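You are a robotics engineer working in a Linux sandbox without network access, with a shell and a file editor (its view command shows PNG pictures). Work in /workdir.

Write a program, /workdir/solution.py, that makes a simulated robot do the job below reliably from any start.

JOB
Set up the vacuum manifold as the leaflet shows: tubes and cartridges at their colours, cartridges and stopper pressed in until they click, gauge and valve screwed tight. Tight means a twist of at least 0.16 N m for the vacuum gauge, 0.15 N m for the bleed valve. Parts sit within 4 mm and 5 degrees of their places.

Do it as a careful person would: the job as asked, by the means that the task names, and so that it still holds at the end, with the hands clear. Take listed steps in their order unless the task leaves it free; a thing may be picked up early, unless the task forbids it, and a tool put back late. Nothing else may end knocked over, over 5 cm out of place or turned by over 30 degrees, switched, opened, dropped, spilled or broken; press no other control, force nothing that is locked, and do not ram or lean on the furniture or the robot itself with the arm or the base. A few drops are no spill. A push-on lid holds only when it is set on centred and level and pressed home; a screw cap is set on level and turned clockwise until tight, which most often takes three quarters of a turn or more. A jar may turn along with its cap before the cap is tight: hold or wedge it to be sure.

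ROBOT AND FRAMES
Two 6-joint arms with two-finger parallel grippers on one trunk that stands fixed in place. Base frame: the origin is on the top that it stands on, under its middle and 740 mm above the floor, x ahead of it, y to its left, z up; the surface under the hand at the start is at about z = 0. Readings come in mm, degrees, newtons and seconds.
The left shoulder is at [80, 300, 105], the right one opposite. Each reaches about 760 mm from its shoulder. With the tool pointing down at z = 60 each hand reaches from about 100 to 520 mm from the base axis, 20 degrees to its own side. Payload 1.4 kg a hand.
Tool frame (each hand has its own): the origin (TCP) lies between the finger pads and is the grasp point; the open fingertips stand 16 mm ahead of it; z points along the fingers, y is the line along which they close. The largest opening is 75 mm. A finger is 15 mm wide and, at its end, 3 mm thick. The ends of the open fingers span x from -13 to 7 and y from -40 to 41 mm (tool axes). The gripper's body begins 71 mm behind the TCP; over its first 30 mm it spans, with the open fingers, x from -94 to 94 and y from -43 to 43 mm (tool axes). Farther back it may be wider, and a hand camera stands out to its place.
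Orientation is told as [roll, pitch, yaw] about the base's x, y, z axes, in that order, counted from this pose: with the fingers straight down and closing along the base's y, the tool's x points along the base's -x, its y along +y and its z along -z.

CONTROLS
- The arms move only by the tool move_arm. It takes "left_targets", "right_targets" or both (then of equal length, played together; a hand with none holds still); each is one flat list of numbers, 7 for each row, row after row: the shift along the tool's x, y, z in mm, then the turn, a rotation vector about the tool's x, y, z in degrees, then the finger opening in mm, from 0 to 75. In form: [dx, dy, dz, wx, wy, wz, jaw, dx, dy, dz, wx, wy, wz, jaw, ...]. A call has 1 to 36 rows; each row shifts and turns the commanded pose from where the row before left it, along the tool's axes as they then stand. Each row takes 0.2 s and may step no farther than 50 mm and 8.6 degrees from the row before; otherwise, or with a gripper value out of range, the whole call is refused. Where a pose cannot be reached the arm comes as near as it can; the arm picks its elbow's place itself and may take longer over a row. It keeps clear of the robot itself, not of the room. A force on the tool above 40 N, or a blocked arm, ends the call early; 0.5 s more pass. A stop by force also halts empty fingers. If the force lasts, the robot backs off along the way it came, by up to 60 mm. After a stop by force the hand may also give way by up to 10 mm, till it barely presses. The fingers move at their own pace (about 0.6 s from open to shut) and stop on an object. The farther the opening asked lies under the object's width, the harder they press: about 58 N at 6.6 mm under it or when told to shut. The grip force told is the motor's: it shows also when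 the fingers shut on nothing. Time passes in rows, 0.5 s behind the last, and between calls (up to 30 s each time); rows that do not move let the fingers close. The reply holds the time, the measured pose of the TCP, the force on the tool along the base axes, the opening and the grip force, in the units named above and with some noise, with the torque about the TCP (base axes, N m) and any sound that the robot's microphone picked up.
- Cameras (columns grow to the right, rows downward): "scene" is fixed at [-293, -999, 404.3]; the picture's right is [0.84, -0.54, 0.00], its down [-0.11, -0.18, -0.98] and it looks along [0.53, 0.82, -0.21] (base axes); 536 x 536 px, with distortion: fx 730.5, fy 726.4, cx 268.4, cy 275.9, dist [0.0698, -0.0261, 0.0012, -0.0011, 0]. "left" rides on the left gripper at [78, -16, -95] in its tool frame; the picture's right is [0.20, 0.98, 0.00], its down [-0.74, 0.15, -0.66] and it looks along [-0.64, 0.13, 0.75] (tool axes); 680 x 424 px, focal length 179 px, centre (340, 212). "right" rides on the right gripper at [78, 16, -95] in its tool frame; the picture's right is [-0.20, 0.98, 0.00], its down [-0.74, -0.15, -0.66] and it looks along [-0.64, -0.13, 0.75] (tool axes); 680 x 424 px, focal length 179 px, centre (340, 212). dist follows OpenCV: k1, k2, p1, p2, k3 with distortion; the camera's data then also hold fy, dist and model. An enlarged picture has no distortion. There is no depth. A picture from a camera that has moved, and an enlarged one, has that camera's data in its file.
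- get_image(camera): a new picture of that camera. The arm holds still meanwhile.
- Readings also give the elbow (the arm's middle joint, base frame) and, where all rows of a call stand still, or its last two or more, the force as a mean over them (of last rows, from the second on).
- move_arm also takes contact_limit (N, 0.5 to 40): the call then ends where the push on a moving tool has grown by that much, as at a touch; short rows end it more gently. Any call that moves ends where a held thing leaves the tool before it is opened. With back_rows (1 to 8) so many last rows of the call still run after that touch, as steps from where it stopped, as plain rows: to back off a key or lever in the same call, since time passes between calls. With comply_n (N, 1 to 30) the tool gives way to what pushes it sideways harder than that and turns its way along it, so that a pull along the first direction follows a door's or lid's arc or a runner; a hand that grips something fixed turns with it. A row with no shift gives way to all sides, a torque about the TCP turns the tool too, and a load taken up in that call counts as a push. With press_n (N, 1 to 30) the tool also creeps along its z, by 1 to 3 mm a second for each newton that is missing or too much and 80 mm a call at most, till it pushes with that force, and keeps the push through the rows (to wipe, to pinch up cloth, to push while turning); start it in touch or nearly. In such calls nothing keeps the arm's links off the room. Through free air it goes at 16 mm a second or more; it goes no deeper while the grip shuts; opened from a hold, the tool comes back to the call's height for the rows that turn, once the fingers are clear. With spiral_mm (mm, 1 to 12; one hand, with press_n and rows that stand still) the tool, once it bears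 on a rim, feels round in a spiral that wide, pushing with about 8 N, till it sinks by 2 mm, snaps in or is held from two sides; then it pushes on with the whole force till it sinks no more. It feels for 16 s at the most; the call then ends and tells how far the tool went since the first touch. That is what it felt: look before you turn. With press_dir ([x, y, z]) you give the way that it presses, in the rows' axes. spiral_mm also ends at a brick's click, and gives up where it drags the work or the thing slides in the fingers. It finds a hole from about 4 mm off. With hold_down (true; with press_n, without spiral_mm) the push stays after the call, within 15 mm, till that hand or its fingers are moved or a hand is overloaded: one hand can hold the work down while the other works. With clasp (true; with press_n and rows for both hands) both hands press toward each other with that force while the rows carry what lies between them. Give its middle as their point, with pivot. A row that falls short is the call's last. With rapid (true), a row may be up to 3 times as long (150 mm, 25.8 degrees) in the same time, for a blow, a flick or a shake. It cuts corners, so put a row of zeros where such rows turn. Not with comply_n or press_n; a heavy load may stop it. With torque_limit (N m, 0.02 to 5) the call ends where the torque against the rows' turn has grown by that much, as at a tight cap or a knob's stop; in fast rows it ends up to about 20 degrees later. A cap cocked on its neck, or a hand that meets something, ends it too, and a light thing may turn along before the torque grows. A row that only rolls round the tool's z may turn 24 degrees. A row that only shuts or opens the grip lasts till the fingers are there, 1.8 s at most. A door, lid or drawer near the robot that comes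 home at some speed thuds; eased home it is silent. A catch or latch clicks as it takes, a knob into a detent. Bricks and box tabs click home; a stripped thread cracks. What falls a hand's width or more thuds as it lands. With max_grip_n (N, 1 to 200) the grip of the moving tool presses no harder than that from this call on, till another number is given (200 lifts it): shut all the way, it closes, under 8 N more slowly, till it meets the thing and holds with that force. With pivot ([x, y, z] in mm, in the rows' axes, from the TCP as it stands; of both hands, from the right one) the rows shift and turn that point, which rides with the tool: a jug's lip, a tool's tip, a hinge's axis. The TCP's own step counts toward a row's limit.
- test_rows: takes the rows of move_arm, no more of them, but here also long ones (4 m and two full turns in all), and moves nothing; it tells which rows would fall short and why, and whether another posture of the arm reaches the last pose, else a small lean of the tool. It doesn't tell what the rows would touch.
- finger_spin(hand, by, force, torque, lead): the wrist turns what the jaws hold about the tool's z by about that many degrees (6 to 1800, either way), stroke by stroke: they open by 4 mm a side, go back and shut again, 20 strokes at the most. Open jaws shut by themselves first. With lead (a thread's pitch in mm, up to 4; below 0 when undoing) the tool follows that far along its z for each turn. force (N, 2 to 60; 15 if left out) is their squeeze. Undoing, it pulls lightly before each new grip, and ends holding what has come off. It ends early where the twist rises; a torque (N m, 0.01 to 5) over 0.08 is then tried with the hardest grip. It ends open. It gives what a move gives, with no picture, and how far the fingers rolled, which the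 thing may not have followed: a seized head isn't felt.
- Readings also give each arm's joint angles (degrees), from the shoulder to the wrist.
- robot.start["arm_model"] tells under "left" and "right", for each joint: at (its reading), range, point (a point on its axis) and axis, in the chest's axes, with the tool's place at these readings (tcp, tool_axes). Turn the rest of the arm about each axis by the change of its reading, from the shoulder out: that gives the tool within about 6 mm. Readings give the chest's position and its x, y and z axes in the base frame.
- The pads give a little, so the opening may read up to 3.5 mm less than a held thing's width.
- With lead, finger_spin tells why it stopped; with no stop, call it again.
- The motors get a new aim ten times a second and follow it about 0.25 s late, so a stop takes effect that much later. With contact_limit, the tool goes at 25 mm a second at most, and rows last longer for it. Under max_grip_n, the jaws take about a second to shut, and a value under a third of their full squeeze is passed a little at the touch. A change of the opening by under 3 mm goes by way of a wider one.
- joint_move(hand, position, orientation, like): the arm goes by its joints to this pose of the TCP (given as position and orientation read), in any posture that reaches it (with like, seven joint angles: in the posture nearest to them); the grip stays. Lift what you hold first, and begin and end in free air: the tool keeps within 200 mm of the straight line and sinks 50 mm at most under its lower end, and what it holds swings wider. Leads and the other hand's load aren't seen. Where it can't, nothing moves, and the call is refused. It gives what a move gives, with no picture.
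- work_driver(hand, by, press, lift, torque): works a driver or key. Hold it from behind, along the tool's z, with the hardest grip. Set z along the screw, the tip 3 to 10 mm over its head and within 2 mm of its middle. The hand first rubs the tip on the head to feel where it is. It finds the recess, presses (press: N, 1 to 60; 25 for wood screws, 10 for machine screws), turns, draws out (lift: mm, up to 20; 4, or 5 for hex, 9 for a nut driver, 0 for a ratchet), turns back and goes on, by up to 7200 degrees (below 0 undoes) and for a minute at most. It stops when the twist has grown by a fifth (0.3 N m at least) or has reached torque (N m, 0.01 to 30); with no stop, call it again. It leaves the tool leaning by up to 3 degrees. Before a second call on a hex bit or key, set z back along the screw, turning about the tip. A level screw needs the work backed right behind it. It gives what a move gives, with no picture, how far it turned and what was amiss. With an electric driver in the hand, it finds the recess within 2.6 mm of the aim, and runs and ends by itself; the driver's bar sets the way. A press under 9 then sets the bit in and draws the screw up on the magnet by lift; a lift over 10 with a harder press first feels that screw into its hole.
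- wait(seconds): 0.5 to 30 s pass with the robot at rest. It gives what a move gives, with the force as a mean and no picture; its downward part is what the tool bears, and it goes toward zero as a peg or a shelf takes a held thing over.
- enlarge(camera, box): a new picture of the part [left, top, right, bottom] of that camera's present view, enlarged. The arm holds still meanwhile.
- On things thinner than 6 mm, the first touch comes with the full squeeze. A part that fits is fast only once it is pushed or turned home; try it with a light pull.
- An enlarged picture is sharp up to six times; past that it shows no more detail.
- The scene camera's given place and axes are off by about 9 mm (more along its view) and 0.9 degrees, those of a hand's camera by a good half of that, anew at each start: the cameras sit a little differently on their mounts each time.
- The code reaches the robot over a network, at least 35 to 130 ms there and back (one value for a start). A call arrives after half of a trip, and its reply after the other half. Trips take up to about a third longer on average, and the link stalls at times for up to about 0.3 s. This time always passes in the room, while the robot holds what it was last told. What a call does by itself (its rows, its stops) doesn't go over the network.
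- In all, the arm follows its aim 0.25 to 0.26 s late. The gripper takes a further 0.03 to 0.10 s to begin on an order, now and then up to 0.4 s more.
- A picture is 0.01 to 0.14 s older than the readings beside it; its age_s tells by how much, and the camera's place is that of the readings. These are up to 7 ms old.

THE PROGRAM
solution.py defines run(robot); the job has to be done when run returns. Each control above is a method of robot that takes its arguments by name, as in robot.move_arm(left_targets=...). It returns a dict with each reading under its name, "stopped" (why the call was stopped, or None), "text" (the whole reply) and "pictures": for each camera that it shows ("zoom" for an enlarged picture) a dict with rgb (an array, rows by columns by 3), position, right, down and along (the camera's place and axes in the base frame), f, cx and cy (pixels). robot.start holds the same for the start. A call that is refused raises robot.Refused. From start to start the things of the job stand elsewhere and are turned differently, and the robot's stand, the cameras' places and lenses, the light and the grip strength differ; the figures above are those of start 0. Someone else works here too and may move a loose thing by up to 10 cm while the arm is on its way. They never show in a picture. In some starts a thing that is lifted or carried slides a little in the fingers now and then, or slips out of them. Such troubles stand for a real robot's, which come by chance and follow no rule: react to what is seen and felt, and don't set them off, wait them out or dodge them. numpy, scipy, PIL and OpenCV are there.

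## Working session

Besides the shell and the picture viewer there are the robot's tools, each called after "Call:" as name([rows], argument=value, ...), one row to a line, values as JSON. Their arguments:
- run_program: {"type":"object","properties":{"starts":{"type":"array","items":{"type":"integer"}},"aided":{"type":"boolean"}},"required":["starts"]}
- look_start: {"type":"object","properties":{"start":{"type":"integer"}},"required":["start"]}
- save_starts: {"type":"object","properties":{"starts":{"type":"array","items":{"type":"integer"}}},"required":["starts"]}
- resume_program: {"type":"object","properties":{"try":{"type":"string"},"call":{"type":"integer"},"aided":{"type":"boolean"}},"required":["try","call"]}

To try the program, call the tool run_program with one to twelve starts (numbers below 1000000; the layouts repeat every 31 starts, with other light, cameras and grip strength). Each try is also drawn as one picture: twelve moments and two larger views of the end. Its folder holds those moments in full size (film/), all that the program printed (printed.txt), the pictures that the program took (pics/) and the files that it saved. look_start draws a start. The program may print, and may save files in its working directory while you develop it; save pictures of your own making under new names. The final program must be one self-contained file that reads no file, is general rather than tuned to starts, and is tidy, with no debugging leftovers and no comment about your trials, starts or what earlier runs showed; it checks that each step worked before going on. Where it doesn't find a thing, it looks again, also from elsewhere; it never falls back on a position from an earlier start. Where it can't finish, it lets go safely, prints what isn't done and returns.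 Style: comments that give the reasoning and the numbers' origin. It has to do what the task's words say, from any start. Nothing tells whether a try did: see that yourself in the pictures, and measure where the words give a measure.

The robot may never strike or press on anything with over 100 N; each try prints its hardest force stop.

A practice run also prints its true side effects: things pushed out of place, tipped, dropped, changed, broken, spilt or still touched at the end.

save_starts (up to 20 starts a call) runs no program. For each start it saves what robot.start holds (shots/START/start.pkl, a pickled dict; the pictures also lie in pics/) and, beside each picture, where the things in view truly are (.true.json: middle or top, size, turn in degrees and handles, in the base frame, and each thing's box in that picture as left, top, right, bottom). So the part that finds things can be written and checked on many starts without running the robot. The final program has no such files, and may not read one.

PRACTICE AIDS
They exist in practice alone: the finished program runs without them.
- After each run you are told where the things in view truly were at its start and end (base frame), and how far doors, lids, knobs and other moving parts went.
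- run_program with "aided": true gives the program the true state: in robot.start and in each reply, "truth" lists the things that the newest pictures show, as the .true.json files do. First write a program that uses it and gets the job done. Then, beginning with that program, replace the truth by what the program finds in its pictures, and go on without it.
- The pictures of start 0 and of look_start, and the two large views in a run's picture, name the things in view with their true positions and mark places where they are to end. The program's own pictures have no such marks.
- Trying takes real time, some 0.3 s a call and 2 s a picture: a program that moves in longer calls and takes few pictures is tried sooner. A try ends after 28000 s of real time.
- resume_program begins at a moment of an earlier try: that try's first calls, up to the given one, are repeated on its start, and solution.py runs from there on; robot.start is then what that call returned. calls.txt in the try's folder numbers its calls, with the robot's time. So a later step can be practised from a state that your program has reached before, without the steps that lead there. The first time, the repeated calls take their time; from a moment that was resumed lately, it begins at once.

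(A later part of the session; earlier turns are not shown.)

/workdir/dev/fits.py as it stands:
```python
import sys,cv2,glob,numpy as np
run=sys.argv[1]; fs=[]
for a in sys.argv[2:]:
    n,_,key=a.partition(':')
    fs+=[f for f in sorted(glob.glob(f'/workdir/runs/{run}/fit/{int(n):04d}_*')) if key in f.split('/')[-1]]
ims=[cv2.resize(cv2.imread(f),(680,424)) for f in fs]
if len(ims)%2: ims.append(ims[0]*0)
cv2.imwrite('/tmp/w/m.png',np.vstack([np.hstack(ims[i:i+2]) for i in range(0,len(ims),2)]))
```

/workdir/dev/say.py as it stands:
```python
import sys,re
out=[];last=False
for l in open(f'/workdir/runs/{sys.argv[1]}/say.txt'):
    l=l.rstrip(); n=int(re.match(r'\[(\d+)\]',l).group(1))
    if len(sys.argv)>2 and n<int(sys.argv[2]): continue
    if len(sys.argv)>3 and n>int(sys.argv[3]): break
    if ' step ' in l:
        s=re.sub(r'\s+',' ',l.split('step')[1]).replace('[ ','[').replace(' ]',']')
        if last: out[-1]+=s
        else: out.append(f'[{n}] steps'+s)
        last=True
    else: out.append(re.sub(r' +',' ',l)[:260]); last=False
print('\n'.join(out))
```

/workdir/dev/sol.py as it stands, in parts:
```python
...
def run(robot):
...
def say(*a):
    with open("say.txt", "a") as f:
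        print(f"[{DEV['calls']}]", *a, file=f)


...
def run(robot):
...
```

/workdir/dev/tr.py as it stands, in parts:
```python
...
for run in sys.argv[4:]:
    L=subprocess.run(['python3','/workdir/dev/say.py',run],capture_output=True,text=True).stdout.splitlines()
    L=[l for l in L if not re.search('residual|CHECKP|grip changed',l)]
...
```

```bash
cd /workdir && cat > dev/ev.py <<'EOF'
import sys,re,subprocess
L=subprocess.run(['python3','/workdir/dev/say.py',*sys.argv[1:]],capture_output=True,text=True).stdout.splitlines()
out=[]
for l in L:
    n,_,t=l.partition('] '); t=t.strip()
    if t.startswith(('plan','twist')): out.append('\n'+n[1:]+' '+re.sub(r' (first|hops|w) [\d. ]+',' ',t+' ').replace('slant ','').replace('plan ',''))
    elif t.startswith('TROUBLE'): out.append('!'+t[8:40].replace('the ',''))
    elif t.startswith(('BLOCKED','askew','arc')): out.append(t[:14])
    elif t.startswith('wiggled'): out.append('wig')
    elif t.startswith('left '): out.append('left')
    elif t.startswith('fit') and ' held ' not in t and re.search('stopcock|cartridge|gauge|valve|stopper|tube',t) and 'aim' not in t:
        m=re.search(r'fit (\d+) .*g([\d.]+) n\d+ p([\d.]+) \[(.*)\]',t); out.append(f"#{m[1]} {m[2][1:]}/{m[3][1:]}({','.join(str(round(float(v))) for v in m[4].split())})")
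    elif 'heard' in t: out.append('<'+t.split('heard')[1][:30]+'>')
    elif 'SLIP' in t: out.append('SLIP')
print(' '.join(out))
EOF
python3 dev/ev.py 027_start18 440 1090 | cut -c1-420
```

```text
#168 .55/.00(290,540,121) left 
456 stopcock 15.4 left 0 first 8.2  #169 .95/.91(257,182,7) #170 .95/.00(185,709,8) left 
474 stopcock 1.1 left -42 first 0.5  #171 .92/.93(183,710,6) SLIP #177 .89/.90(244,549,115) left askew -96.5 
501 twist -96 left 40 13 -110 0 3.6  #179 .91/.70(244,549,114) #181 .92/.50(243,549,114) !stopcock does not show where #184 .87/.50(243,548,115) #186 .93/.67(244,548,114) askew -0.3 
524 stopper 14.5 left 0 first 5.0  #187 .81/.97(110,52,6) #188 .89/.86(275,28,6) left 
541 stopper 3.5 left 62 first 0.5  #189 .72/.90(274,26,7) wig BLOCKED <: snap> #196 .95/.00(249,378,114) left 
581 stopcock 8.2 right 103 first 0.5  #197 .95/.93(342,-30,5) #200 .96/.93(264,-9,6) left 
601 stopcock 1.2 left -42 first 0.5  #201 .90/.86(262,-11,6) #207 .89/.40(245,514,115) !stopcock does not show where #210 .94/.53(245,513,114) askew -99.4 
634 twist -99 left 30 13 -115 10 1.0  #212 .89/.70(245,513,114) #214 .93/.57(245,514,114) left askew -0.1 
648 stopcock 3.0 left 62 first 1.6  #215 .98/.00(179,525,7) #221 .93/.97(246,479,114) left askew -100.0 
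675 twist -100 left 30 13 -120 5 1.6  #223 .85/.70(246,479,114) #225 .96/.80(246,480,114) left askew 1.8 
689 stopcock 12.2 left 0 first 4.3  #226 .97/.62(382,329,6) #227 .97/.87(152,760,7) left 
707 stopcock 1.9 left 62 first 0.5  #228 .94/.00(149,760,7) #234 .75/.00(246,445,112) left askew -100.3 
735 twist -100 left 30 22 -35 85 8.3  #236 .92/.97(247,445,114) #238 .94/.83(247,446,114) left askew -64.0 
749 twist -64 left 30 13 -85 30 0.4  #240 .92/.87(247,446,114) #242 .93/.83(247,446,114) left askew 1.4 
763 stopcock 11.3 left 0 first 3.2  #243 .95/.93(144,414,6) #244 .93/.93(233,722,7) left 
780 stopcock 2.1 left 62 first 0.5  #245 .97/.98(234,722,7) #251 .84/.83(248,411,113) left askew -86.8 
807 twist -87 left 40 22 -20 85 8.3  #253 .78/.57(248,411,114) #255 .89/.63(248,412,114) left askew -67.3 
822 twist -67 left 40 13 -90 15 0.7  #257 .88/.65(248,412,114) #259 .84/.77(248,412,114) left askew -0.3 
836 red cartridge 0.9 left 37.5 first 0.5  #261 .94/.00(360,121,3) BLOCKED !something holds left hand ba #270 .94/.00(366,252,3) left 
877 blue cartridge 1.3 left 37.5 first 0.5  #272 .97/.00(364,208,4) BLOCKED !something holds left hand ba #281 .92/.00(364,209,3) left 
918 purple cartridge 1.6 left 37.5 first 0.5  #283 .98/.00(362,164,3) BLOCKED BLOCKED BLOCKED !something holds left hand ba SLIP #294 .91/.67(362,164,3) left 
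978 yellow cartridge 8.9 left -42 first 1.1  #295 .87/.18(306,337,8) !yellow cartridge does not sh #296 .88/.00(307,339,8) 
983 green cartridge 10.5 left -50 first 0.6  #297 .90/.81(332,31,8) <: snap> #303 .86/.85(246,480,156) left 
1012 red cartridge 3.4 left 37.5 first 3.0  #305 .89/.00(365,252,3) BLOCKED BLOCKED BLOCKED BLOCKED BLOCKED BLOCKED !red cartridge does not go in
```

```bash
cd /workdir && python3 dev/say.py 027_start18 843 862 | grep -v "residual\|CHECKP" | cut -c1-200; python3 dev/say.py 027_start18 993 1012 | grep -v "residual\|CHECKP" | cut -c1-200;  python3 dev/fits.py 027_start18 265:aimstop 266:aimstop
```

```text
[843] steps [0.3 -0.3 -0.] [-0.3 -0.6 -0.2]
[845] closed 19.8 of 20.8 grip 28.8
[847] fit 262 held red cartridge g0.89 n270 p0.00 [361.1 118.4 47.9]
[847] grip changed [-0.7 0.1 -0.4] [-0.4 0.1 0.6] tip [0.6 0.8 0.7]
[849] fit 263 held red cartridge g0.91 n273 p0.00 [243.9 546. 176.4]
[849] grip changed [ 0.2 -0.3 0. ] [-0.2 0.3 0.4] tip [-0.5 -0.3 -0.2]
[850] fit 264 lid g0.89 n137 p0.00 [266.4 462.4 115. ]
[850] seat unseen
[851] steps [0.4 -0.4 -1.2] [0.5 0.2 0.4]
[853] fit 265 held red cartridge g0.85 n273 p0.00 [242.2 544.4 170.8]
[853] grip changed [-0. -0.3 0. ] [-0.1 0. 0.2] tip [ 0.1 -0. 0. ]
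[853] fit 265 aim lid g0.84 n129 p0.00 [265.7 463.6 115.1]
[853] aim changed [0. 0.4 0.1]
[853] fit 265 aim stopcock g0.60 n193 p0.00 [244.3 548.3 114. ]
[853] socket changed [-0.2 0.2 0. ]
[854] steps [0.5 -0.6 0.4] [0.5 -0.3 0.4] [0.7 0.9 1.]
[857] push 0 [2.2 3.1 2.8] [-0.1 0.7 5.8] False
[858] push 0 [3.4 4.1 4.2] [ 0.9 -0.1 7.8] False
[858] BLOCKED
[860] steps [4.4 6.2 3.2]
[860] TROUBLE something holds the left hand back
[862] fit 266 held red cartridge g0.90 n271 p0.00 [365.7 255.1 49.9]
[862] grip changed [-0.1 0.3 -0.1] [-0. 2.2 0. ] tip [-2.3 1.8 0.2]
[993] fit 298 held green cartridge g0.95 n185 p0.00 [333.2 29.2 19.5]
[993] grip changed [-0.5 0. -0.4] [ 0. -0. 0.1] tip [-0. -0.2 0.7]
[996] fit 299 held green cartridge g0.78 n185 p0.00 [249.8 481.1 177.6]
[996] grip changed [-0. -0.3 0.1] [ 0.1 -0. 0.3] tip [ 0.1 0.5 -0.1]
[997] fit 300 lid g1.00 n218 p0.00 [266. 463.7 114.7]
[998] steps [4. 0.4 0.8] [0.1 0.2 -0.5]
[1000] fit 301 held green cartridge g0.86 n183 p0.00 [244.6 480.5 169.9]
[1000] grip changed [-0.1 0.1 -0.1] [-0.1 -0.1 -0.2] tip [-0.3 -0.3 -0. ]
[1000] fit 301 aim lid g0.99 n146 p0.00 [265.5 463.5 114.9]
[1000] aim changed [-0.1 0.3 -0. ]
[1000] fit 301 aim stopcock g0.00 n0 p0.00 [246.3 479.9 112.9]
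[1000] socket changed [ 0. 0. -1.]
[1001] steps [-0.5 0.1 -1.5] [-0.4 -0.4 0.2] [0.6 -0.2 1.3]
[1004] push 0 [2.3 0.5 4.3] [-0.2 -0.7 4.1] False
[1005] push 0 [3.7 0.5 6.6] [-0.3 0.6 5.4] False
[1006] push 2.5 [3.7 0.9 4.4] [-3.4 2.1 8.8] False
[1007] [1386s l ] F [ 0.4 -0.8 7.7] T [0.09, 0.05, 0.0] e [10. 1.9 19.2] [ 2.4 -5.3 -0.8] w 14.6 heard: snap
[1007] push 5 [ 1.2 -0.2 -0.7] [ 0.4 -0.8 7.7] True
[1008] steps [1.4 -1.4 1.5]
[1011] fit 302 lid g0.95 n327 p0.00 [266.2 463.2 114.9]
[1012] fit 303 green cartridge g0.86 n237 p0.85 [246.2 479.6 155.8]
[1012] moved by [ 0.1 -0.4 0.9] tilt 0.8
[1012] left green cartridge [ 0.1 -0.4 0.9]
[1012] plan red cartridge 3.4 hops 1 left slant 37.5 w 20.8 29.8 first 3.0
```

View /tmp/w/m.png

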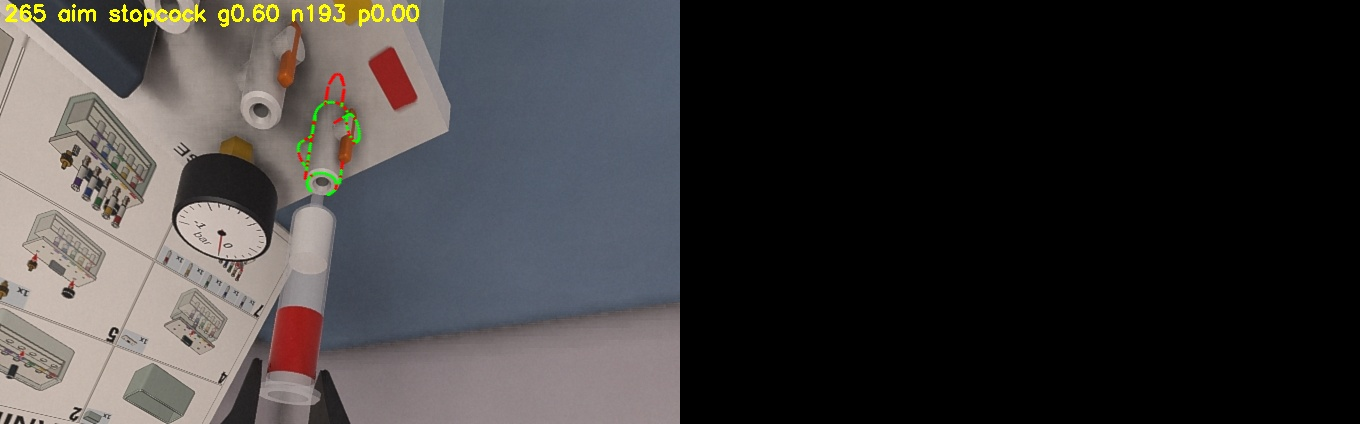

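```bash
cd /workdir && python3 dev/ev.py 027_start6 230 1075 | cut -c1-330
```

```text
wig BLOCKED wig wig BLOCKED !red tube does not go into it #116 .69/.00(448,-171,5) left 
270 green tube 2.3 left 37.5 first 0.5  #118 .83/.00(446,-83,5) #124 .77/.00(310,123,11) left 
302 blue tube 1.4 right 45.0 first 0.6  #126 .70/.00(448,-215,5) SLIP wig BLOCKED SLIP #133 .73/.00(310,90,12) left 
343 purple tube 1.4 right 45.0 first 0.6  #135 .71/.00(446,-127,6) #141 .80/.00(310,56,12) left 
374 yellow tube 4.4 right 45.0 first 0.6  #143 .73/.00(446,-260,6) wig BLOCKED SLIP wig BLOCKED wig BLOCKED wig BLOCKED SLIP wig BLOCKED SLIP wig BLOCKED !yellow tube does not go into SLIP wig #157 .84/.00(441,-81,5) left 
463 red tube 5.0 left 45.0 first 0.6  #159 .78/.00(448,-171,4) wig #165 .71/.00(308,192,11) left 
495 yellow tube 2.3 left 37.5 first 0.5  #167 .81/.00(446,-83,5) #173 .74/.00(308,157,11) left 
526 lid 1.6 left 22.5 first 0.8  
549 gauge 0.6 left 30.0 first 0.4  #179 .47/.00(287,-123,13) !gauge does not show at its p #182 .79/.00(288,-123,14) 
558 valve 12.1 right 127 first 0.6  
558 valve 12.0 right 127 first 0.6  #183 .95/.94(307,-189,12) #186 .23/.00(156,142,13) !valve does not show where it #187 .21/.44(173,127,13) #188 .20/.59(180,133,14) #189 .87/.78(186,142,12) 
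585 valve 5.2 left 62 first 1.0  #190 .85/.00(185,144,12) #196 .95/.00(292,-216,15) left 
611 valve 0.8 left 30.0 first 0.4  #198 .89/.00(290,-213,13) wig arc 105 -15 #204 .83/.00(351,35,123) left 
664 gauge 2.5 left 15.0 first 0.2  #206 .63/.00(288,-123,12) wig BLOCKED wig BLOCKED wig BLOCKED wig BLOCKED wig BLOCKED wig BLOCKED !gauge does not go into its h wig BLOCKED wig BLOCKED wig BLOCKED wig BLOCKED wig BLOCKED wig BLOCKED !gauge does not go into its h wig BLOCKED wig BLOCKED wig BLOCKED #231 .55/.00(287,-123,13) !ga
852 gauge 0.6 left 30.0 first 0.4  #236 .54/.00(288,-124,13) wig BLOCKED wig BLOCKED wig BLOCKED SLIP wig arc 100 -25 #245 .59/.00(352,185,122) left 
934 stopcock 17.5 right 0 first 9.8  #246 .92/.93(343,-11,6) !something holds right hand b #247 .92/.93(511,-87,6) left 
954 stopcock 1.7 right -42 first 0.5  #248 .94/.93(185,-75,6) #254 .95/.53(309,127,114) left askew -99.9 
981 twist -100 right 50 13 -100 20 0.8  #256 .93/.67(309,127,113) #258 .89/.73(309,127,113) left askew -15.2 
995 twist -15 left 40 13 -115 15 0.5  #260 .91/.87(309,126,113) #262 .93/.90(309,126,114) left askew -0.0 
1010 stopcock 1.9 left 62 first 0.5  #263 .96/.87(301,242,6) wig BLOCKED #270 .87/.50(309,193,114) !stopcock does not show where #273 .94/.44(308,193,114) #275 .86/.50(308,193,114) #279 .19/.40(308,160,112) #282 .23/.40(306,85,7) #282 .21/.14(311,105,6) #283 .66/.25(308,193,113) #283 .31/.58(335,196,139) #284 .31/.60(304,136,139
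```

```bash
cd /workdir && python3 dev/say.py 027_start6 672 705 | grep -v "residual\|CHECKP" | cut -c1-200; python3 dev/say.py 027_start6 380 412 | grep -v "residual\|CHECKP" | cut -c1-200;  python3 dev/fits.py 027_start6 210:held 210:aim 147:held 147:aim 179 206
```

```text
[672] steps [0.2 0.2 0.2]
[673] closed 40.7 of 42 grip 58.1
[675] fit 207 held gauge g0.69 n266 p0.00 [ 286.6 -121.5 37.2]
[675] grip changed [-0.6 0.3 -1.8] [ 0.1 4.2 -0. ] tip [-2. 2.3 2. ]
[677] fit 208 held gauge g0.77 n268 p0.00 [347.6 184.2 147.4]
[677] grip changed [-0.1 -0.2 0.1] [ 0.6 -0. -0.4] tip [-0.1 -0.6 -0.1]
[678] fit 209 lid g0.97 n499 p0.00 [327.8 109.5 114.7]
[679] steps [-4. -0.1 0.4] [-2.2 0.9 1.]
[681] fit 210 held gauge g0.75 n268 p0.00 [343.8 186.7 141.1]
[681] grip changed [0.1 0.1 0. ] [ 0.3 0.1 -0.2] tip [-0.1 -0.1 -0. ]
[681] fit 210 aim lid g0.99 n95 p0.00 [327.4 109.6 114.7]
[681] aim changed [1. 0.6 0. ]
[682] steps [-0.5 0.9 0.2] [0.9 -0. 0.6] [1. 0.1 -0.4] [1.5 0.2 2.3] [1.3 -0.4 6.]
[687] wiggled [ 1.9 -1.2 4.4]
[687] BLOCKED
[689] steps [0.2 -0.3 0.9] [-0.3 -0.2 -0.3]
[691] fit 211 held gauge g0.73 n267 p0.00 [345.7 185.6 139.7]
[691] grip changed [ 0.1 -0.1 0.1] [ 0.1 0.1 -0.1] tip [-0.1 -0.1 -0.1]
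[691] fit 211 aim lid g0.99 n96 p0.00 [327.2 108.9 114.6]
[691] aim changed [ 0.9 -0.2 0.1]
[692] steps [-0.4 -0.3 -0.3] [-0.6 -0.4 0.1] [0.9 -0.2 0.4] [1.5 -0.3 2.2] [1.6 -0.2 5.6]
[697] wiggled [ 3.8 -0.5 4.9]
[697] BLOCKED
[699] steps [1.1 -0.6 -1.3] [0.2 -0.1 0.4]
[701] fit 212 held gauge g0.76 n268 p0.00 [346.1 185.5 140.3]
[701] grip changed [ 0.1 -0.1 0.2] [ 0.3 0.1 -0.2] tip [-0.3 -0.3 -0.2]
[701] fit 212 aim lid g0.99 n97 p0.00 [327.4 109.3 114.5]
[701] aim changed [ 1. 0.2 -0.1]
[702] steps [0.3 0.3 -0.1] [-0.5 -0.1 -0.7] [0.7 0.5 0.3] [1.4 0.8 2.4]
[380] steps [0.4 -0.6 0.2] [0.3 -0.1 0.6] [-0.7 1.9 -0.5]
[383] closed 15.2 of 15.8 grip 16.2
[385] fit 144 held yellow tube g0.85 n203 p0.00 [ 443.4 -253.7 48.3]
[385] grip changed [-2. -0.5 -0.2] [-0.6 2.9 1.4] tip [-0.2 3.7 1.8]
[387] fit 145 held yellow tube g0.81 n204 p0.00 [307. 155.4 126.8]
[387] grip changed [0.1 0.4 0.3] [ 0.3 -0.1 -0.7] tip [ 0.7 0.1 -0.2]
[388] fit 146 rack g0.86 n261 p0.00 [327.7 106.4 7.1]
[390] steps [-1.9 -2.3 1.] [-0.4 -0.2 0.6]
[392] fit 147 held yellow tube g0.76 n205 p0.00 [308.8 156.8 77. ]
[392] grip changed [0. 0.2 0.1] [ 0.2 0.1 -0.4] tip [ 0.4 -0.3 -0. ]
[392] fit 147 aim rack g0.81 n342 p0.00 [328.8 105.8 7.6]
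[392] aim changed [ 0.7 -0.5 0.2]
[393] steps [-0.6 0.1 -0.4] [-0.3 -0.4 -0.5] [0.5 1.1 2.1] [0.7 2.7 4.3] [1.3 6.9 8.3]
[398] wiggled [-0.3 2.2 2.7]
[398] BLOCKED
[400] steps [-0.2 0.3 3.4] [-0.4 -0.3 -0.5]
[402] fit 148 held yellow tube g0.70 n206 p0.00 [310.7 159.8 76.5]
[402] grip changed [-0.5 0.2 -0.2] [ 0.4 -2. -0.9] tip [2.3 2.7 0.6] SLIP
[402] fit 148 aim rack g0.80 n348 p0.00 [329.1 105.6 7.4]
[402] aim changed [ 1. -0.7 -0. ]
[403] steps [1.1 1.1 0.6] [0.4 0.6 -0.2] [0.8 2.1 2.5] [2.7 5.7 5.1]
[407] wiggled [1.5 6.6 3.3]
[407] BLOCKED
[409] steps [-2.7 -0.7 -0.4] [-0.3 -0.5 -2.3]
[411] fit 149 held yellow tube g0.69 n205 p0.00 [308.7 157. 74. ]
[411] grip changed [-0.1 -0.2 0.2] [ 0. -0. 0.] tip [ 0.3 0.1 -0.1]
[411] fit 149 aim rack g0.79 n354 p0.00 [329.2 105.4 7.7]
[411] aim changed [ 1.1 -0.9 0.3]
[412] steps [0.7 0.1 1.2]
```

View /tmp/w/m.png

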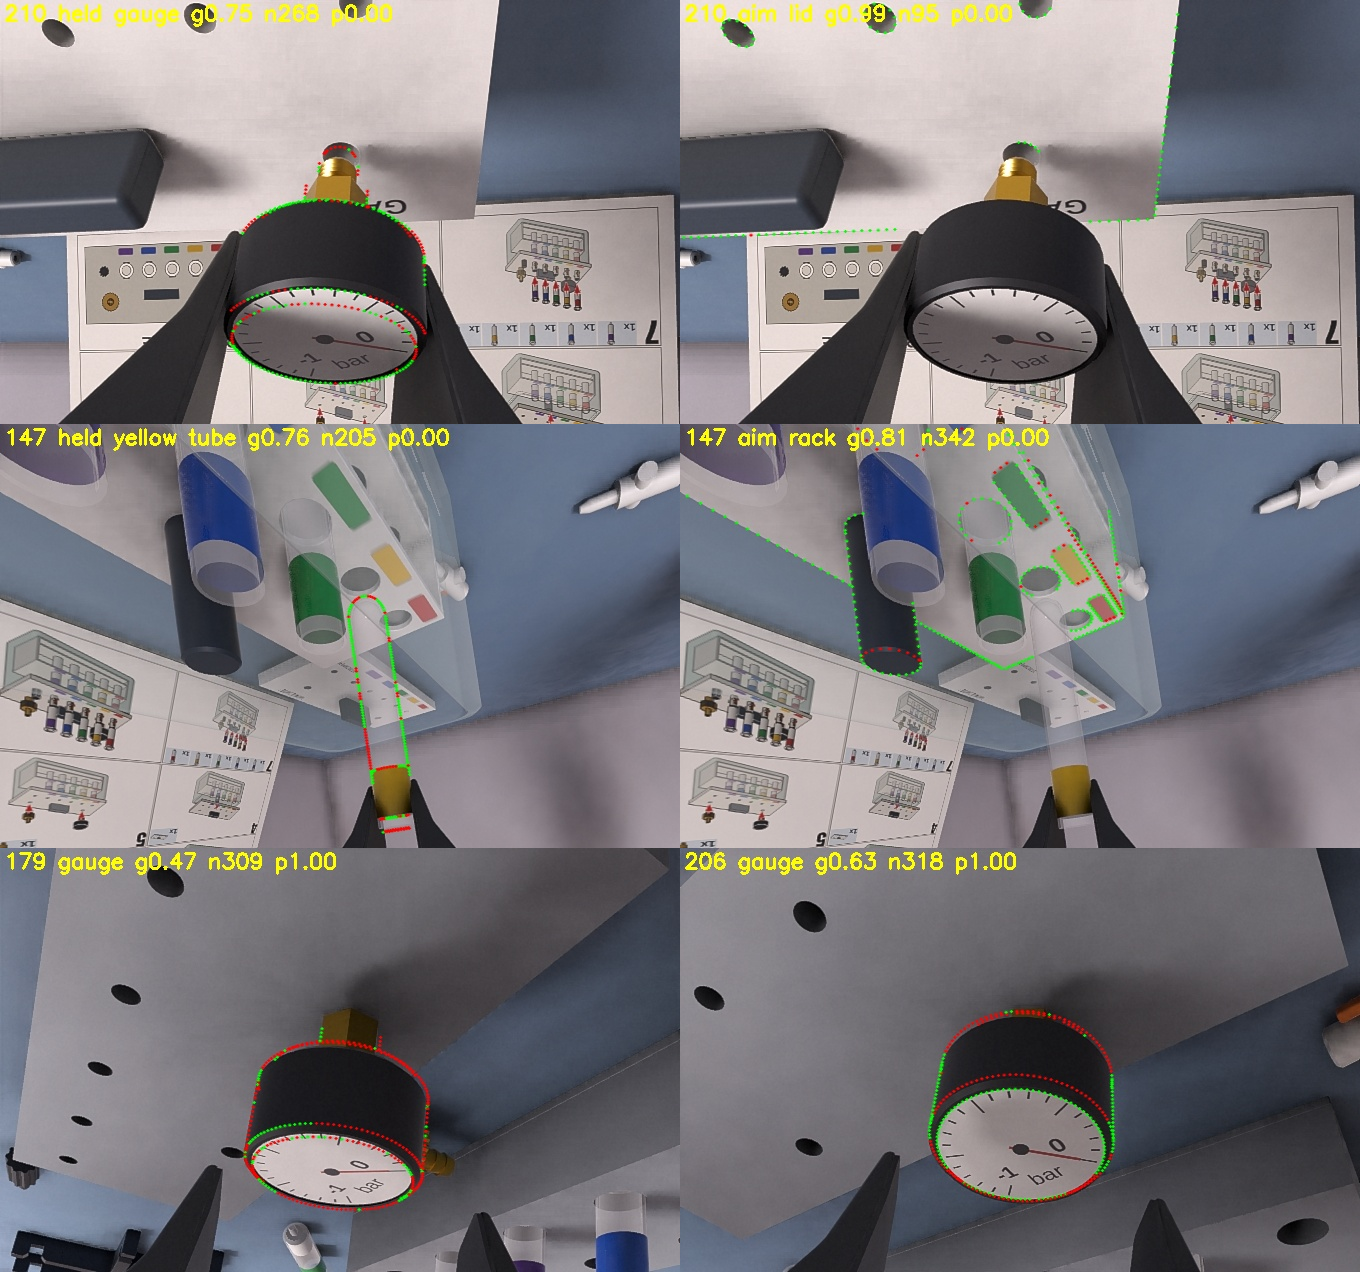

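```bash
cd /workdir && cat > dev/ins.py <<'EOF'
import sys,re,subprocess
kind=sys.argv[1]; lim=int(sys.argv[2])
for run in sys.argv[3:]:
    L=subprocess.run(['python3','/workdir/dev/say.py',run],capture_output=True,text=True).stdout.splitlines()
    blocks=[];
    for l in L:
        if re.search(r'\] (plan|twist) ',l): blocks.append([l])
        elif blocks: blocks[-1].append(l)
    c=0
    for b in blocks:
        if kind not in b[0] or 'hops 1' not in b[0] or not any('aim changed' in l for l in b): continue
        c+=1
        if c>lim: break
        m=re.search(r'\[(\d+)\] plan (.*?) [\d.]+ hops \d (\w)\w+ slant (\S+)',b[0])
        g=[re.search(r'changed (.*) tip',l)[1] for l in b if 'grip changed' in l][0]
        i=[k for k,l in enumerate(b) if 'aim changed' in l][0]
        st=[l for l in b[i:] if 'steps' in l or 'push' in l][0]
        held=re.search(r'fit (\d+).* g(\S+)',[l for l in b[:i] if ' held ' in l][-1])
        print(run[9:],m[1],m[2][:3],m[3],m[4],'#'+held[1],held[2],g,'B',sum('BLOCKED' in l for l in b),'W',sum('wiggled' in l for l in b),''.join(re.findall(r'\[[^\]]*\]',st)[3:5]))
EOF
python3 dev/ins.py tube 7 027_start{4,6,7,10,11,14,15,16,18}
```

```text
4 243 red r 52.5 #166 0.80 [-1.7 -0.1 -0.4] [-0.2 2.8 0.6] B 0 W 0 [0.6 -0.2 1.4][-0. -0.2 2.9]
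4 275 gre l 30.0 #174 0.79 [1.3 0.2 0.8] [-0.1 -4.2 0.1] B 0 W 0 [-0.1 0.6 -0.1][-0.3 0.2 -0.2]
4 307 blu r 45.0 #182 0.61 [-1. 0.1 -0.5] [-0.2 0.1 0.4] B 0 W 0 [-0.3 -0.3 -1.1][-0.6 -0.2 -1.4]
4 339 pur r 45.0 #190 0.75 [-0.5 0.1 -0.4] [ 0. 0.2 -0.1] B 0 W 0 [0.5 1.8 -0.2][0.3 2.4 1.1]
4 370 yel r 45.0 #198 0.80 [-0.3 0.2 -0.1] [-0.2 0.6 0.4] B 0 W 0 [0.2 -0.2 1.][0.7 -0.3 3.2]
6 165 red r 52.5 #106 0.77 [-1.8 -0. -0.9] [-0.1 0.2 0.2] B 6 W 7 [0.1 3.5 2.7][0.3 6.5 5.]
6 270 gre l 37.5 #122 0.77 [ 1.8 -0. 0.9] [-0.1 1.5 0.1] B 0 W 0 [0.6 -0. 0.5][-0.2 0.6 -0.8]
6 302 blu r 45.0 #130 0.66 [ 0.2 -0. -0.4] [-0.1 0.5 0.1] B 1 W 1 [0.3 0.9 2.8][0.4 3.2 5.1]
6 343 pur r 45.0 #139 0.76 [-1.3 -0.2 -0.7] [-0.2 0.3 0.5] B 0 W 0 [-0.3 -0.5 0.1][0.2 -1.2 0.6]
6 374 yel r 45.0 #147 0.76 [-2. -0.5 -0.2] [-0.6 2.9 1.4] B 6 W 7 [0.5 1.1 2.1][0.7 2.7 4.3]
6 463 red l 45.0 #163 0.62 [ 0.5 0.2 -0.7] [ 0.1 3.1 -0.2] B 0 W 1 [0.1 -0.3 0.7][1.7 -0.3 2.4]
6 495 yel l 37.5 #171 0.77 [ 1.3 0. -0.1] [-0.4 -0.6 0.8] B 0 W 0 [0.6 -0.1 0.2][-0.5 -1.1 -1.]
7 273 red r 45.0 #170 0.74 [-0.8 -0.2 -1.2] [-0.3 1.2 0.7] B 0 W 0 [-1. -0. 0.8][-0.3 0.9 2.4]
7 304 yel r 30.0 #178 0.66 [-0.2 -0.8 0.8] [-0.3 1. 0.4] B 0 W 0 [-0.5 -0.8 1.8][2.3 0.5 1.5]
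7 335 gre r 37.5 #186 0.67 [-0.4 -0.3 -0.3] [-0.4 1.2 0.7] B 0 W 0 [0.4 0.3 1.2][1. 1.1 2.5]
7 366 blu r 30.0 #194 0.59 [-1.9 -0.4 -1.1] [-0.1 -1.7 0.1] B 0 W 0 [0.6 0. 0.4][0.7 0.2 2.]
7 397 pur r 30.0 #202 0.62 [-3. -0.3 -1.6] [-0.1 0.5 0.1] B 0 W 0 [-0.2 0.6 0.4][0.7 0.6 -0.]
10 428 red r 52.5 #284 0.77 [-1.7 -0.5 -0.1] [ 0.4 -3. -1. ] B 6 W 6 [-0.5 2.4 2.5][-0.8 4.5 5.1]
10 515 gre l 45.0 #300 0.83 [ 2.2 0.3 -0.1] [-0.3 2.2 0.8] B 0 W 0 [1. -0.5 0.5][1.4 -2.8 2.3]
10 547 blu r 62 #308 0.79 [1.1 0.2 0.4] [-0.2 1.9 0.9] B 0 W 0 [1.1 2.3 0.7][0.5 3. 1.5]
10 579 pur r 37.5 #316 0.63 [-1.1 0.1 -0.3] [-0.1 0.5 0.2] B 0 W 0 [0.1 0.2 0.7][-0. -0. 2.8]
10 610 yel r 45.0 #324 0.79 [-1.3 0.2 -0.4] [0. 0.3 0. ] B 1 W 1 [0.4 0.6 1.5][1.1 1.7 4.1]
10 658 red l 52.5 #337 0.63 [-1.8 -0.2 -0.1] [ 0.1 1.3 -0.2] B 0 W 1 [-0. -0.5 1.9][3.2 0. 4.5]
11 190 red r 45.0 #123 0.83 [ 0.2 -0.1 -0.1] [ 0.1 1. -0.2] B 6 W 6 [0.4 -0.1 -0.7][0.6 1.2 1.5]
11 307 gre r 30.0 #139 0.70 [1.1 0.3 0.5] [ 0.8 1. -1.1] B 6 W 6 [0.5 -0.1 1.6][0.4 0.4 4.]
11 411 blu r 37.5 #155 0.63 [-0.9 -0.2 -0.4] [ 0.1 0.8 -0.1] B 0 W 1 [0.4 -0.1 0.8][-0.7 0.3 3.2]
11 443 pur r 45.0 #163 0.74 [-0.1 -0.1 -0.2] [-0.1 0.9 0.1] B 0 W 2 [0. 0.3 -0.1][0. 0.3 1.7]
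11 476 yel r 37.5 #171 0.81 [-0.4 -0. -0.7] [-0.3 -0.1 0.6] B 6 W 6 [-1.2 -0.7 -0.5][-0.8 0.2 -0.8]
11 586 red r 30.0 #187 0.80 [-1. -0.2 -0.3] [-0.4 2.2 0.6] B 0 W 0 [-0.1 0.3 -0.2][0.4 0.2 0.1]
11 644 red l 62 #207 0.63 [1.5 0.1 1. ] [ 0.3 -0.1 -1.2] B 0 W 1 [0.5 -0.7 2.1][0.3 -3.3 4.6]
14 451 red l 45.0 #296 0.77 [-0.5 0.3 -0.6] [ 0.4 0.7 -0.9] B 0 W 0 [-0.3 -0.1 -0.1][0.4 1.9 1.9]
14 482 yel l 22.5 #304 0.64 [ 0. 0.2 -0. ] [ 0.5 0.1 -0.4] B 0 W 0 [-0.2 0. 0.6][0.2 -0.4 -0.4]
14 513 gre l 45.0 #312 0.66 [-0.2 0.3 -0.5] [-0.3 1.5 0.6] B 0 W 0 [1.5 -1. 0.2][3.2 0.2 2.9]
14 543 blu l 30.0 #320 0.74 [-0.4 0.2 -0.6] [ 0.3 0.4 -0.4] B 0 W 0 [-0.3 -0. 0.3][-0.8 -0.1 0.5]
14 574 pur l 45.0 #328 0.61 [-1.1 0.2 -0.5] [ 0.2 0.6 -0.4] B 0 W 0 [0. -0.7 -0.5][-0.3 -1.1 -0.5]
15 182 red l 30.0 #113 0.77 [ 0.5 0.1 -0.5] [ 0.2 0.3 -0.2] B 0 W 0 [-0. 1.2 0.1][-0. 2.5 1.6]
15 213 yel l 37.5 #121 0.72 [ 0.3 -0.1 -0.7] [ 0. -0.4 -0. ] B 0 W 0 [-0.7 0.4 -0.3][-0.7 0.6 -0.4]
15 244 gre l 52.5 #129 0.70 [-1.3 0.2 -0.4] [-0. 1.3 0. ] B 0 W 0 [-0.1 0.2 0.8][0.1 -0.4 0.6]
15 274 blu l 37.5 #137 0.70 [-0.8 -0.1 -0.3] [ 0.2 -0.1 -0.3] B 0 W 0 [-0.7 0.1 -1.1][-0.4 -0.8 -0.3]
15 305 pur l 22.5 #145 0.68 [-0.5 0.2 -1. ] [0. 1.1 0. ] B 0 W 0 [0.3 0.1 0.4][-0.1 -0.1 0.2]
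16 188 red l 37.5 #115 0.82 [-1.1 0.2 -1. ] [ 0.1 -0.8 -0.2] B 0 W 0 [0.2 0.7 1.7][1. 2.3 2.6]
16 219 yel l 30.0 #123 0.77 [-0.4 -0.4 0.4] [ 0.2 2.1 -0.3] B 0 W 0 [-1.3 0.1 -1.1][-1.3 -0.7 -0.5]
16 250 gre l 30.0 #131 0.68 [-0.6 -0. -0.1] [-0.2 0.3 0.2] B 0 W 0 [1.2 -0.4 1.2][2. -0.5 2.9]
16 281 blu l 30.0 #139 0.80 [-3.2 -0.3 0.3] [ 0.3 -0.4 -0.4] B 0 W 0 [0.6 0.2 -0.8][1.1 0.1 0.4]
16 312 pur l 30.0 #147 0.87 [-0.6 -0.2 -0.8] [-0.3 -1.7 0.3] B 0 W 0 [0.1 0.4 -0.2][-0. -0. 0.1]
18 169 red l 30.0 #109 0.83 [-0.2 -0.2 -0.5] [ 0.2 0.4 -0.2] B 0 W 0 [-0.2 0.2 1.3][0.1 0.8 2.]
18 200 yel l 22.5 #117 0.73 [-1.4 -0.1 -0.8] [ 0.4 0.2 -0.4] B 0 W 0 [0.1 -0.5 0.4][0.3 -0.4 -0.6]
18 231 gre l 22.5 #125 0.83 [-0.7 0. -0.5] [ 0.2 0.3 -0.2] B 0 W 0 [-0.4 -0.4 -0.7][-0.2 0.1 -1.2]
18 262 blu l 22.5 #133 0.70 [-0.9 -0.1 -0.7] [ 0.8 0.3 -0.7] B 0 W 0 [0.1 -0.7 0.2][0.4 -0.4 0.3]
18 293 pur l 22.5 #141 0.82 [-0.8 -0.2 -0.6] [-0.2 -1.3 0.2] B 0 W 0 [-1. -0.7 -0.2][0.2 -0.8 0.2]
```

```bash
cd /workdir && sed -n 1,35p src/c_parts.py; sed -n 62,152p src/c_parts.py; cat dev/off.py
```

```text
# ---------------------------------------------------------------------------------------------
# The things of the job. All sizes were measured on the parts, from enlarged pictures.
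# Large things have their origin under their middle, x along their length and the labels at -y.
# Slim parts have it at the tip that goes in first, with z up their axis.

PORTS = vec(-85, -51, -17, 17, 51, 85)  # x of the lid's ports; the rack's holes lie under the first five
PORT_Y = -19.0
TANK_TOP, TANK_FLOOR = 120.0, 8.0
LID_LIP, LID_TOP = 6.0, 18.0
RACK_TOP, RACK_FLOOR = 61.5, 2.5
BLOCK_TOP, STAND_TOP, STAND_FLOOR = 24.0, 36.0, 4.0
STAND_HOLES = vec(-88, -44, 0, 44, 88)
SOCKET = 41.0  # how far a cartridge's tip is above that of the stopcock in which it sits
THREADS = {"gauge": (-76, 24), "valve": (76, 24)}  # in the lid
POCKETS = {"gauge": (-45, 24.3), "valve": (45, 24.3)}  # in the block
LEVER = np.array([(0, -9.3, z) for z in (23.5, 36, 37.5, 39, 40.5)])  # points on a stopcock's lever


def rack_model():
    m = Model(2.5)
    m.box((-100, -41, RACK_TOP - 2.5), (100, 41, RACK_TOP))
    m.box((-97, -41, 16), (97, 41, 18.5), edges=False)
    for lo, hi in ((-100, -97), (97, 100)):
        m.box((lo, -41, 0), (hi, 41, RACK_TOP - 2.5), edges=False)
    for x, y in itertools.product((-100, 100), (-41, 41)):
        m.line((x, y, 0), (x, y, RACK_TOP), 3)
    m.cone(RACK_TOP, 104.4, 8.65, rims=(1, 1), place=slide(0, 14, 0))
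    m.marks = [((x, -34.25, RACK_TOP), colour) for x, colour in zip(PORTS, COLOURS)]
    for x in PORTS[:5]:
        m.ring(slide(x, PORT_Y, 0), RACK_TOP, 8.6)
        m.rectangle(x, -34.25, RACK_TOP, 21.3, 8.4)
    m.bulk = [(slide(0, 0, RACK_TOP / 2), vec(100, 41, RACK_TOP / 2), 0.0), m.bulk[-1]]
    return m




def block_model():
    """The flat block in which gauge and valve come."""
    m = Model(3.0)
    m.box((-118, -48, 0), (118, 48, BLOCK_TOP))
    m.gap = 1.2
    m.marks = [((x, -28, BLOCK_TOP), "black") for x in range(-100, 101, 40)]
    for (x, y, z), _ in m.marks:
        m.ring(slide(x, y, 0), z, 3.5)
    return m


def stand_model():
    """The stand with the tubes in its back row and cartridges in its front row."""
    m = Model(3.0)
    m.box((-108, -44, 0), (108, 44, STAND_TOP))
    m.gap = 1.8
    for x, y in itertools.product(STAND_HOLES, (-24, 24)):
        m.ring(slide(x, y, 0), STAND_TOP, 8.3)
    m.marks = [((x, 24, 88), None) for x in STAND_HOLES]  # the tubes' bands, in any order
    return m


def slim(m, length, rests, patch, small=(0.004, 0.012)):
    """rests: the ways in which the part lies, as (tip height, tilt, roll).

    patch: paint, z and area (mm2) of the patch by which it is first spotted.
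    """
    m.length, m.patch, m.small = length, patch, small
    m.rests = [slide(0, 0, z) @ turn(Y, tilt) @ turn(Z, roll) for z, tilt, roll in rests]
    return m


def tube_model(colour):
    m = Model(1.2)
    m.cone(0, 8, 4, 7.9, rims=(0, 0), opaque=False)
    m.cones, m.bowls = [], [(vec(0, 0, 7.9), 7.9)]
    m.cone(8, 74, 7.9, rims=(0, 0), opaque=False)
    m.cone(74, 94, 8.0, paint=colour)
    m.cone(94, 99.4, 7.9, rims=(0, 1), opaque=False)
    return slim(m, 100, [(8, 90, 0)], (colour, 84, 320))


def cartridge_model(colour):
    m = Model(1.0)
    m.cone(0, 1.5, 1.5, 2.1, rims=(1, 0))
    m.cone(1.5, 8, 2.1, rims=(0, 0))
    m.cone(8, 11, 4.8, 7.75, rims=(1, 0))
    m.cone(11, 28, 7.75, rims=(0, 0), paint="white")
    m.cone(28, 48, 7.75, rims=(0, 0))
    m.cone(48, 70, 7.85, paint=colour)
    m.cone(70, 74, 7.75, rims=(0, 0))
    m.cone(74, 76, 10.4, rims=(1, 1))
    return slim(m, 76, [(7.3, 87.6, 0)], (colour, 59, 340))


def stopcock_model():
    """The lever is on the -y end of the cross barrel."""
    m = Model(0.9)
    m.cone(0, 4.7, 1.7, 3.2, rims=(1, 0))
    m.cone(4.7, 19, 3.2, rims=(0, 1), paint="white")
    m.cone(19, 48, 6.52, rims=(1, 0), paint="white")
    m.cone(48, 49, 6.52, 5.5, rims=(0, 1))
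    m.cone(-11, 11, 4.5, place=slide(0, 0, 30) @ turn(X, -90))
    m.box((-1.3, -11, 22.5), (1.3, -7.2, 42), edges=False)
    m.spots(LEVER, (0, 0, 0), "orange", 1)
    return slim(m, 49, [(6.5, 90, roll) for roll in (-10, 10, 170, 190)], ("white", 30, 480), (0.005, 0.007))


def stopper_model():
    m = Model(0.9, layer="dark")
    m.cone(0, 4.7, 1.7, 3.2, rims=(1, 0))
    m.cone(4.7, 19, 3.2, rims=(0, 0), paint="black")
    m.cone(19, 40, 7.4, paint="black")
    m.spots(corners((-4, -4, 40), (4, 4, 40)), Z, "black", 1)
    return slim(m, 40, [(7.4, 90, 0)], ("black", 26, 460), (0.0, 0.03))


def valve_model():
    m = Model(1.0, layer="brass")
    m.cone(0, 1.8, 3.0, 3.9, rims=(1, 0))
    m.cone(1.8, 10, 3.9, rims=(0, 0))
    m.cone(10, 24, 7.0, rims=(1, 0), paint="yellow")
    m.cone(24, 41, 12.8, paint="yellow")
    m.cone(41, 54, 4.2, rims=(0, 0), paint="yellow")
    m.cone(54, 60, 4.5, 3.5, rims=(0, 1))
    m.spots(corners((-7, -7, 41), (7, 7, 41)), Z, "yellow", 3)
    return slim(m, 60, [(12.9, 90, 0)], ("yellow", 32, 800), (0.008, 0.015))


import sys; sys.path.insert(0,'/workdir/dev')
import sol
from sol import *
from mont import mont
import pickle,glob
def getshot(run,n,job=None):
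    d=pickle.load(open(f'{run}/log/{n:04d}.pkl','rb'))
    p=dict(d['meta']); p['rgb']=cv2.imdecode(d['png'],1)
    s=Shot(p,d['gains']); s.side,s.q,s.cam,s.screens,s.number=d['side'],d['q'],d['cam'],list(d['screens']),n
    s.d=d
    if job is not None: s.cam=job.calibration.camera(s.side,s.q,s.read)
    return s
def hmap(job,path,extra=None):
    r=job.room
    im=cv2.applyColorMap(np.clip(r.heights*255/200,0,255).astype('u1'),cv2.COLORMAP_JET)
    im[(r.heights==0)&~r.floor]=(40,40,40); im[(r.heights==0)&r.floor]=(200,200,200)
    k=4
    im=cv2.resize(im,None,fx=k,fy=k,interpolation=cv2.INTER_NEAREST)
    def px(p): return (int((p[1]-GRID[0,0,1])/CELL*k),int((p[0]-GRID[0,0,0])/CELL*k))
    for t in r.things:
        for pc in t.model.pieces:
            pts=np.array([px(p) for p in put(t.pose,pc)],'i'); cv2.polylines(im,[cv2.convexHull(pts)],True,(0,120,0),1)
    for p in extra or []: cv2.circle(im,px(p),4,(255,0,255),-1)
    im=np.ascontiguousarray(im[::-1,::-1]); cv2.imwrite(path,im)
def moves(run):
    out=[]
    with open(f'/workdir/runs/{run}/moves.pkl','rb') as f:
        while True:
            try: out.append(pickle.load(f))
            except EOFError: return out
```

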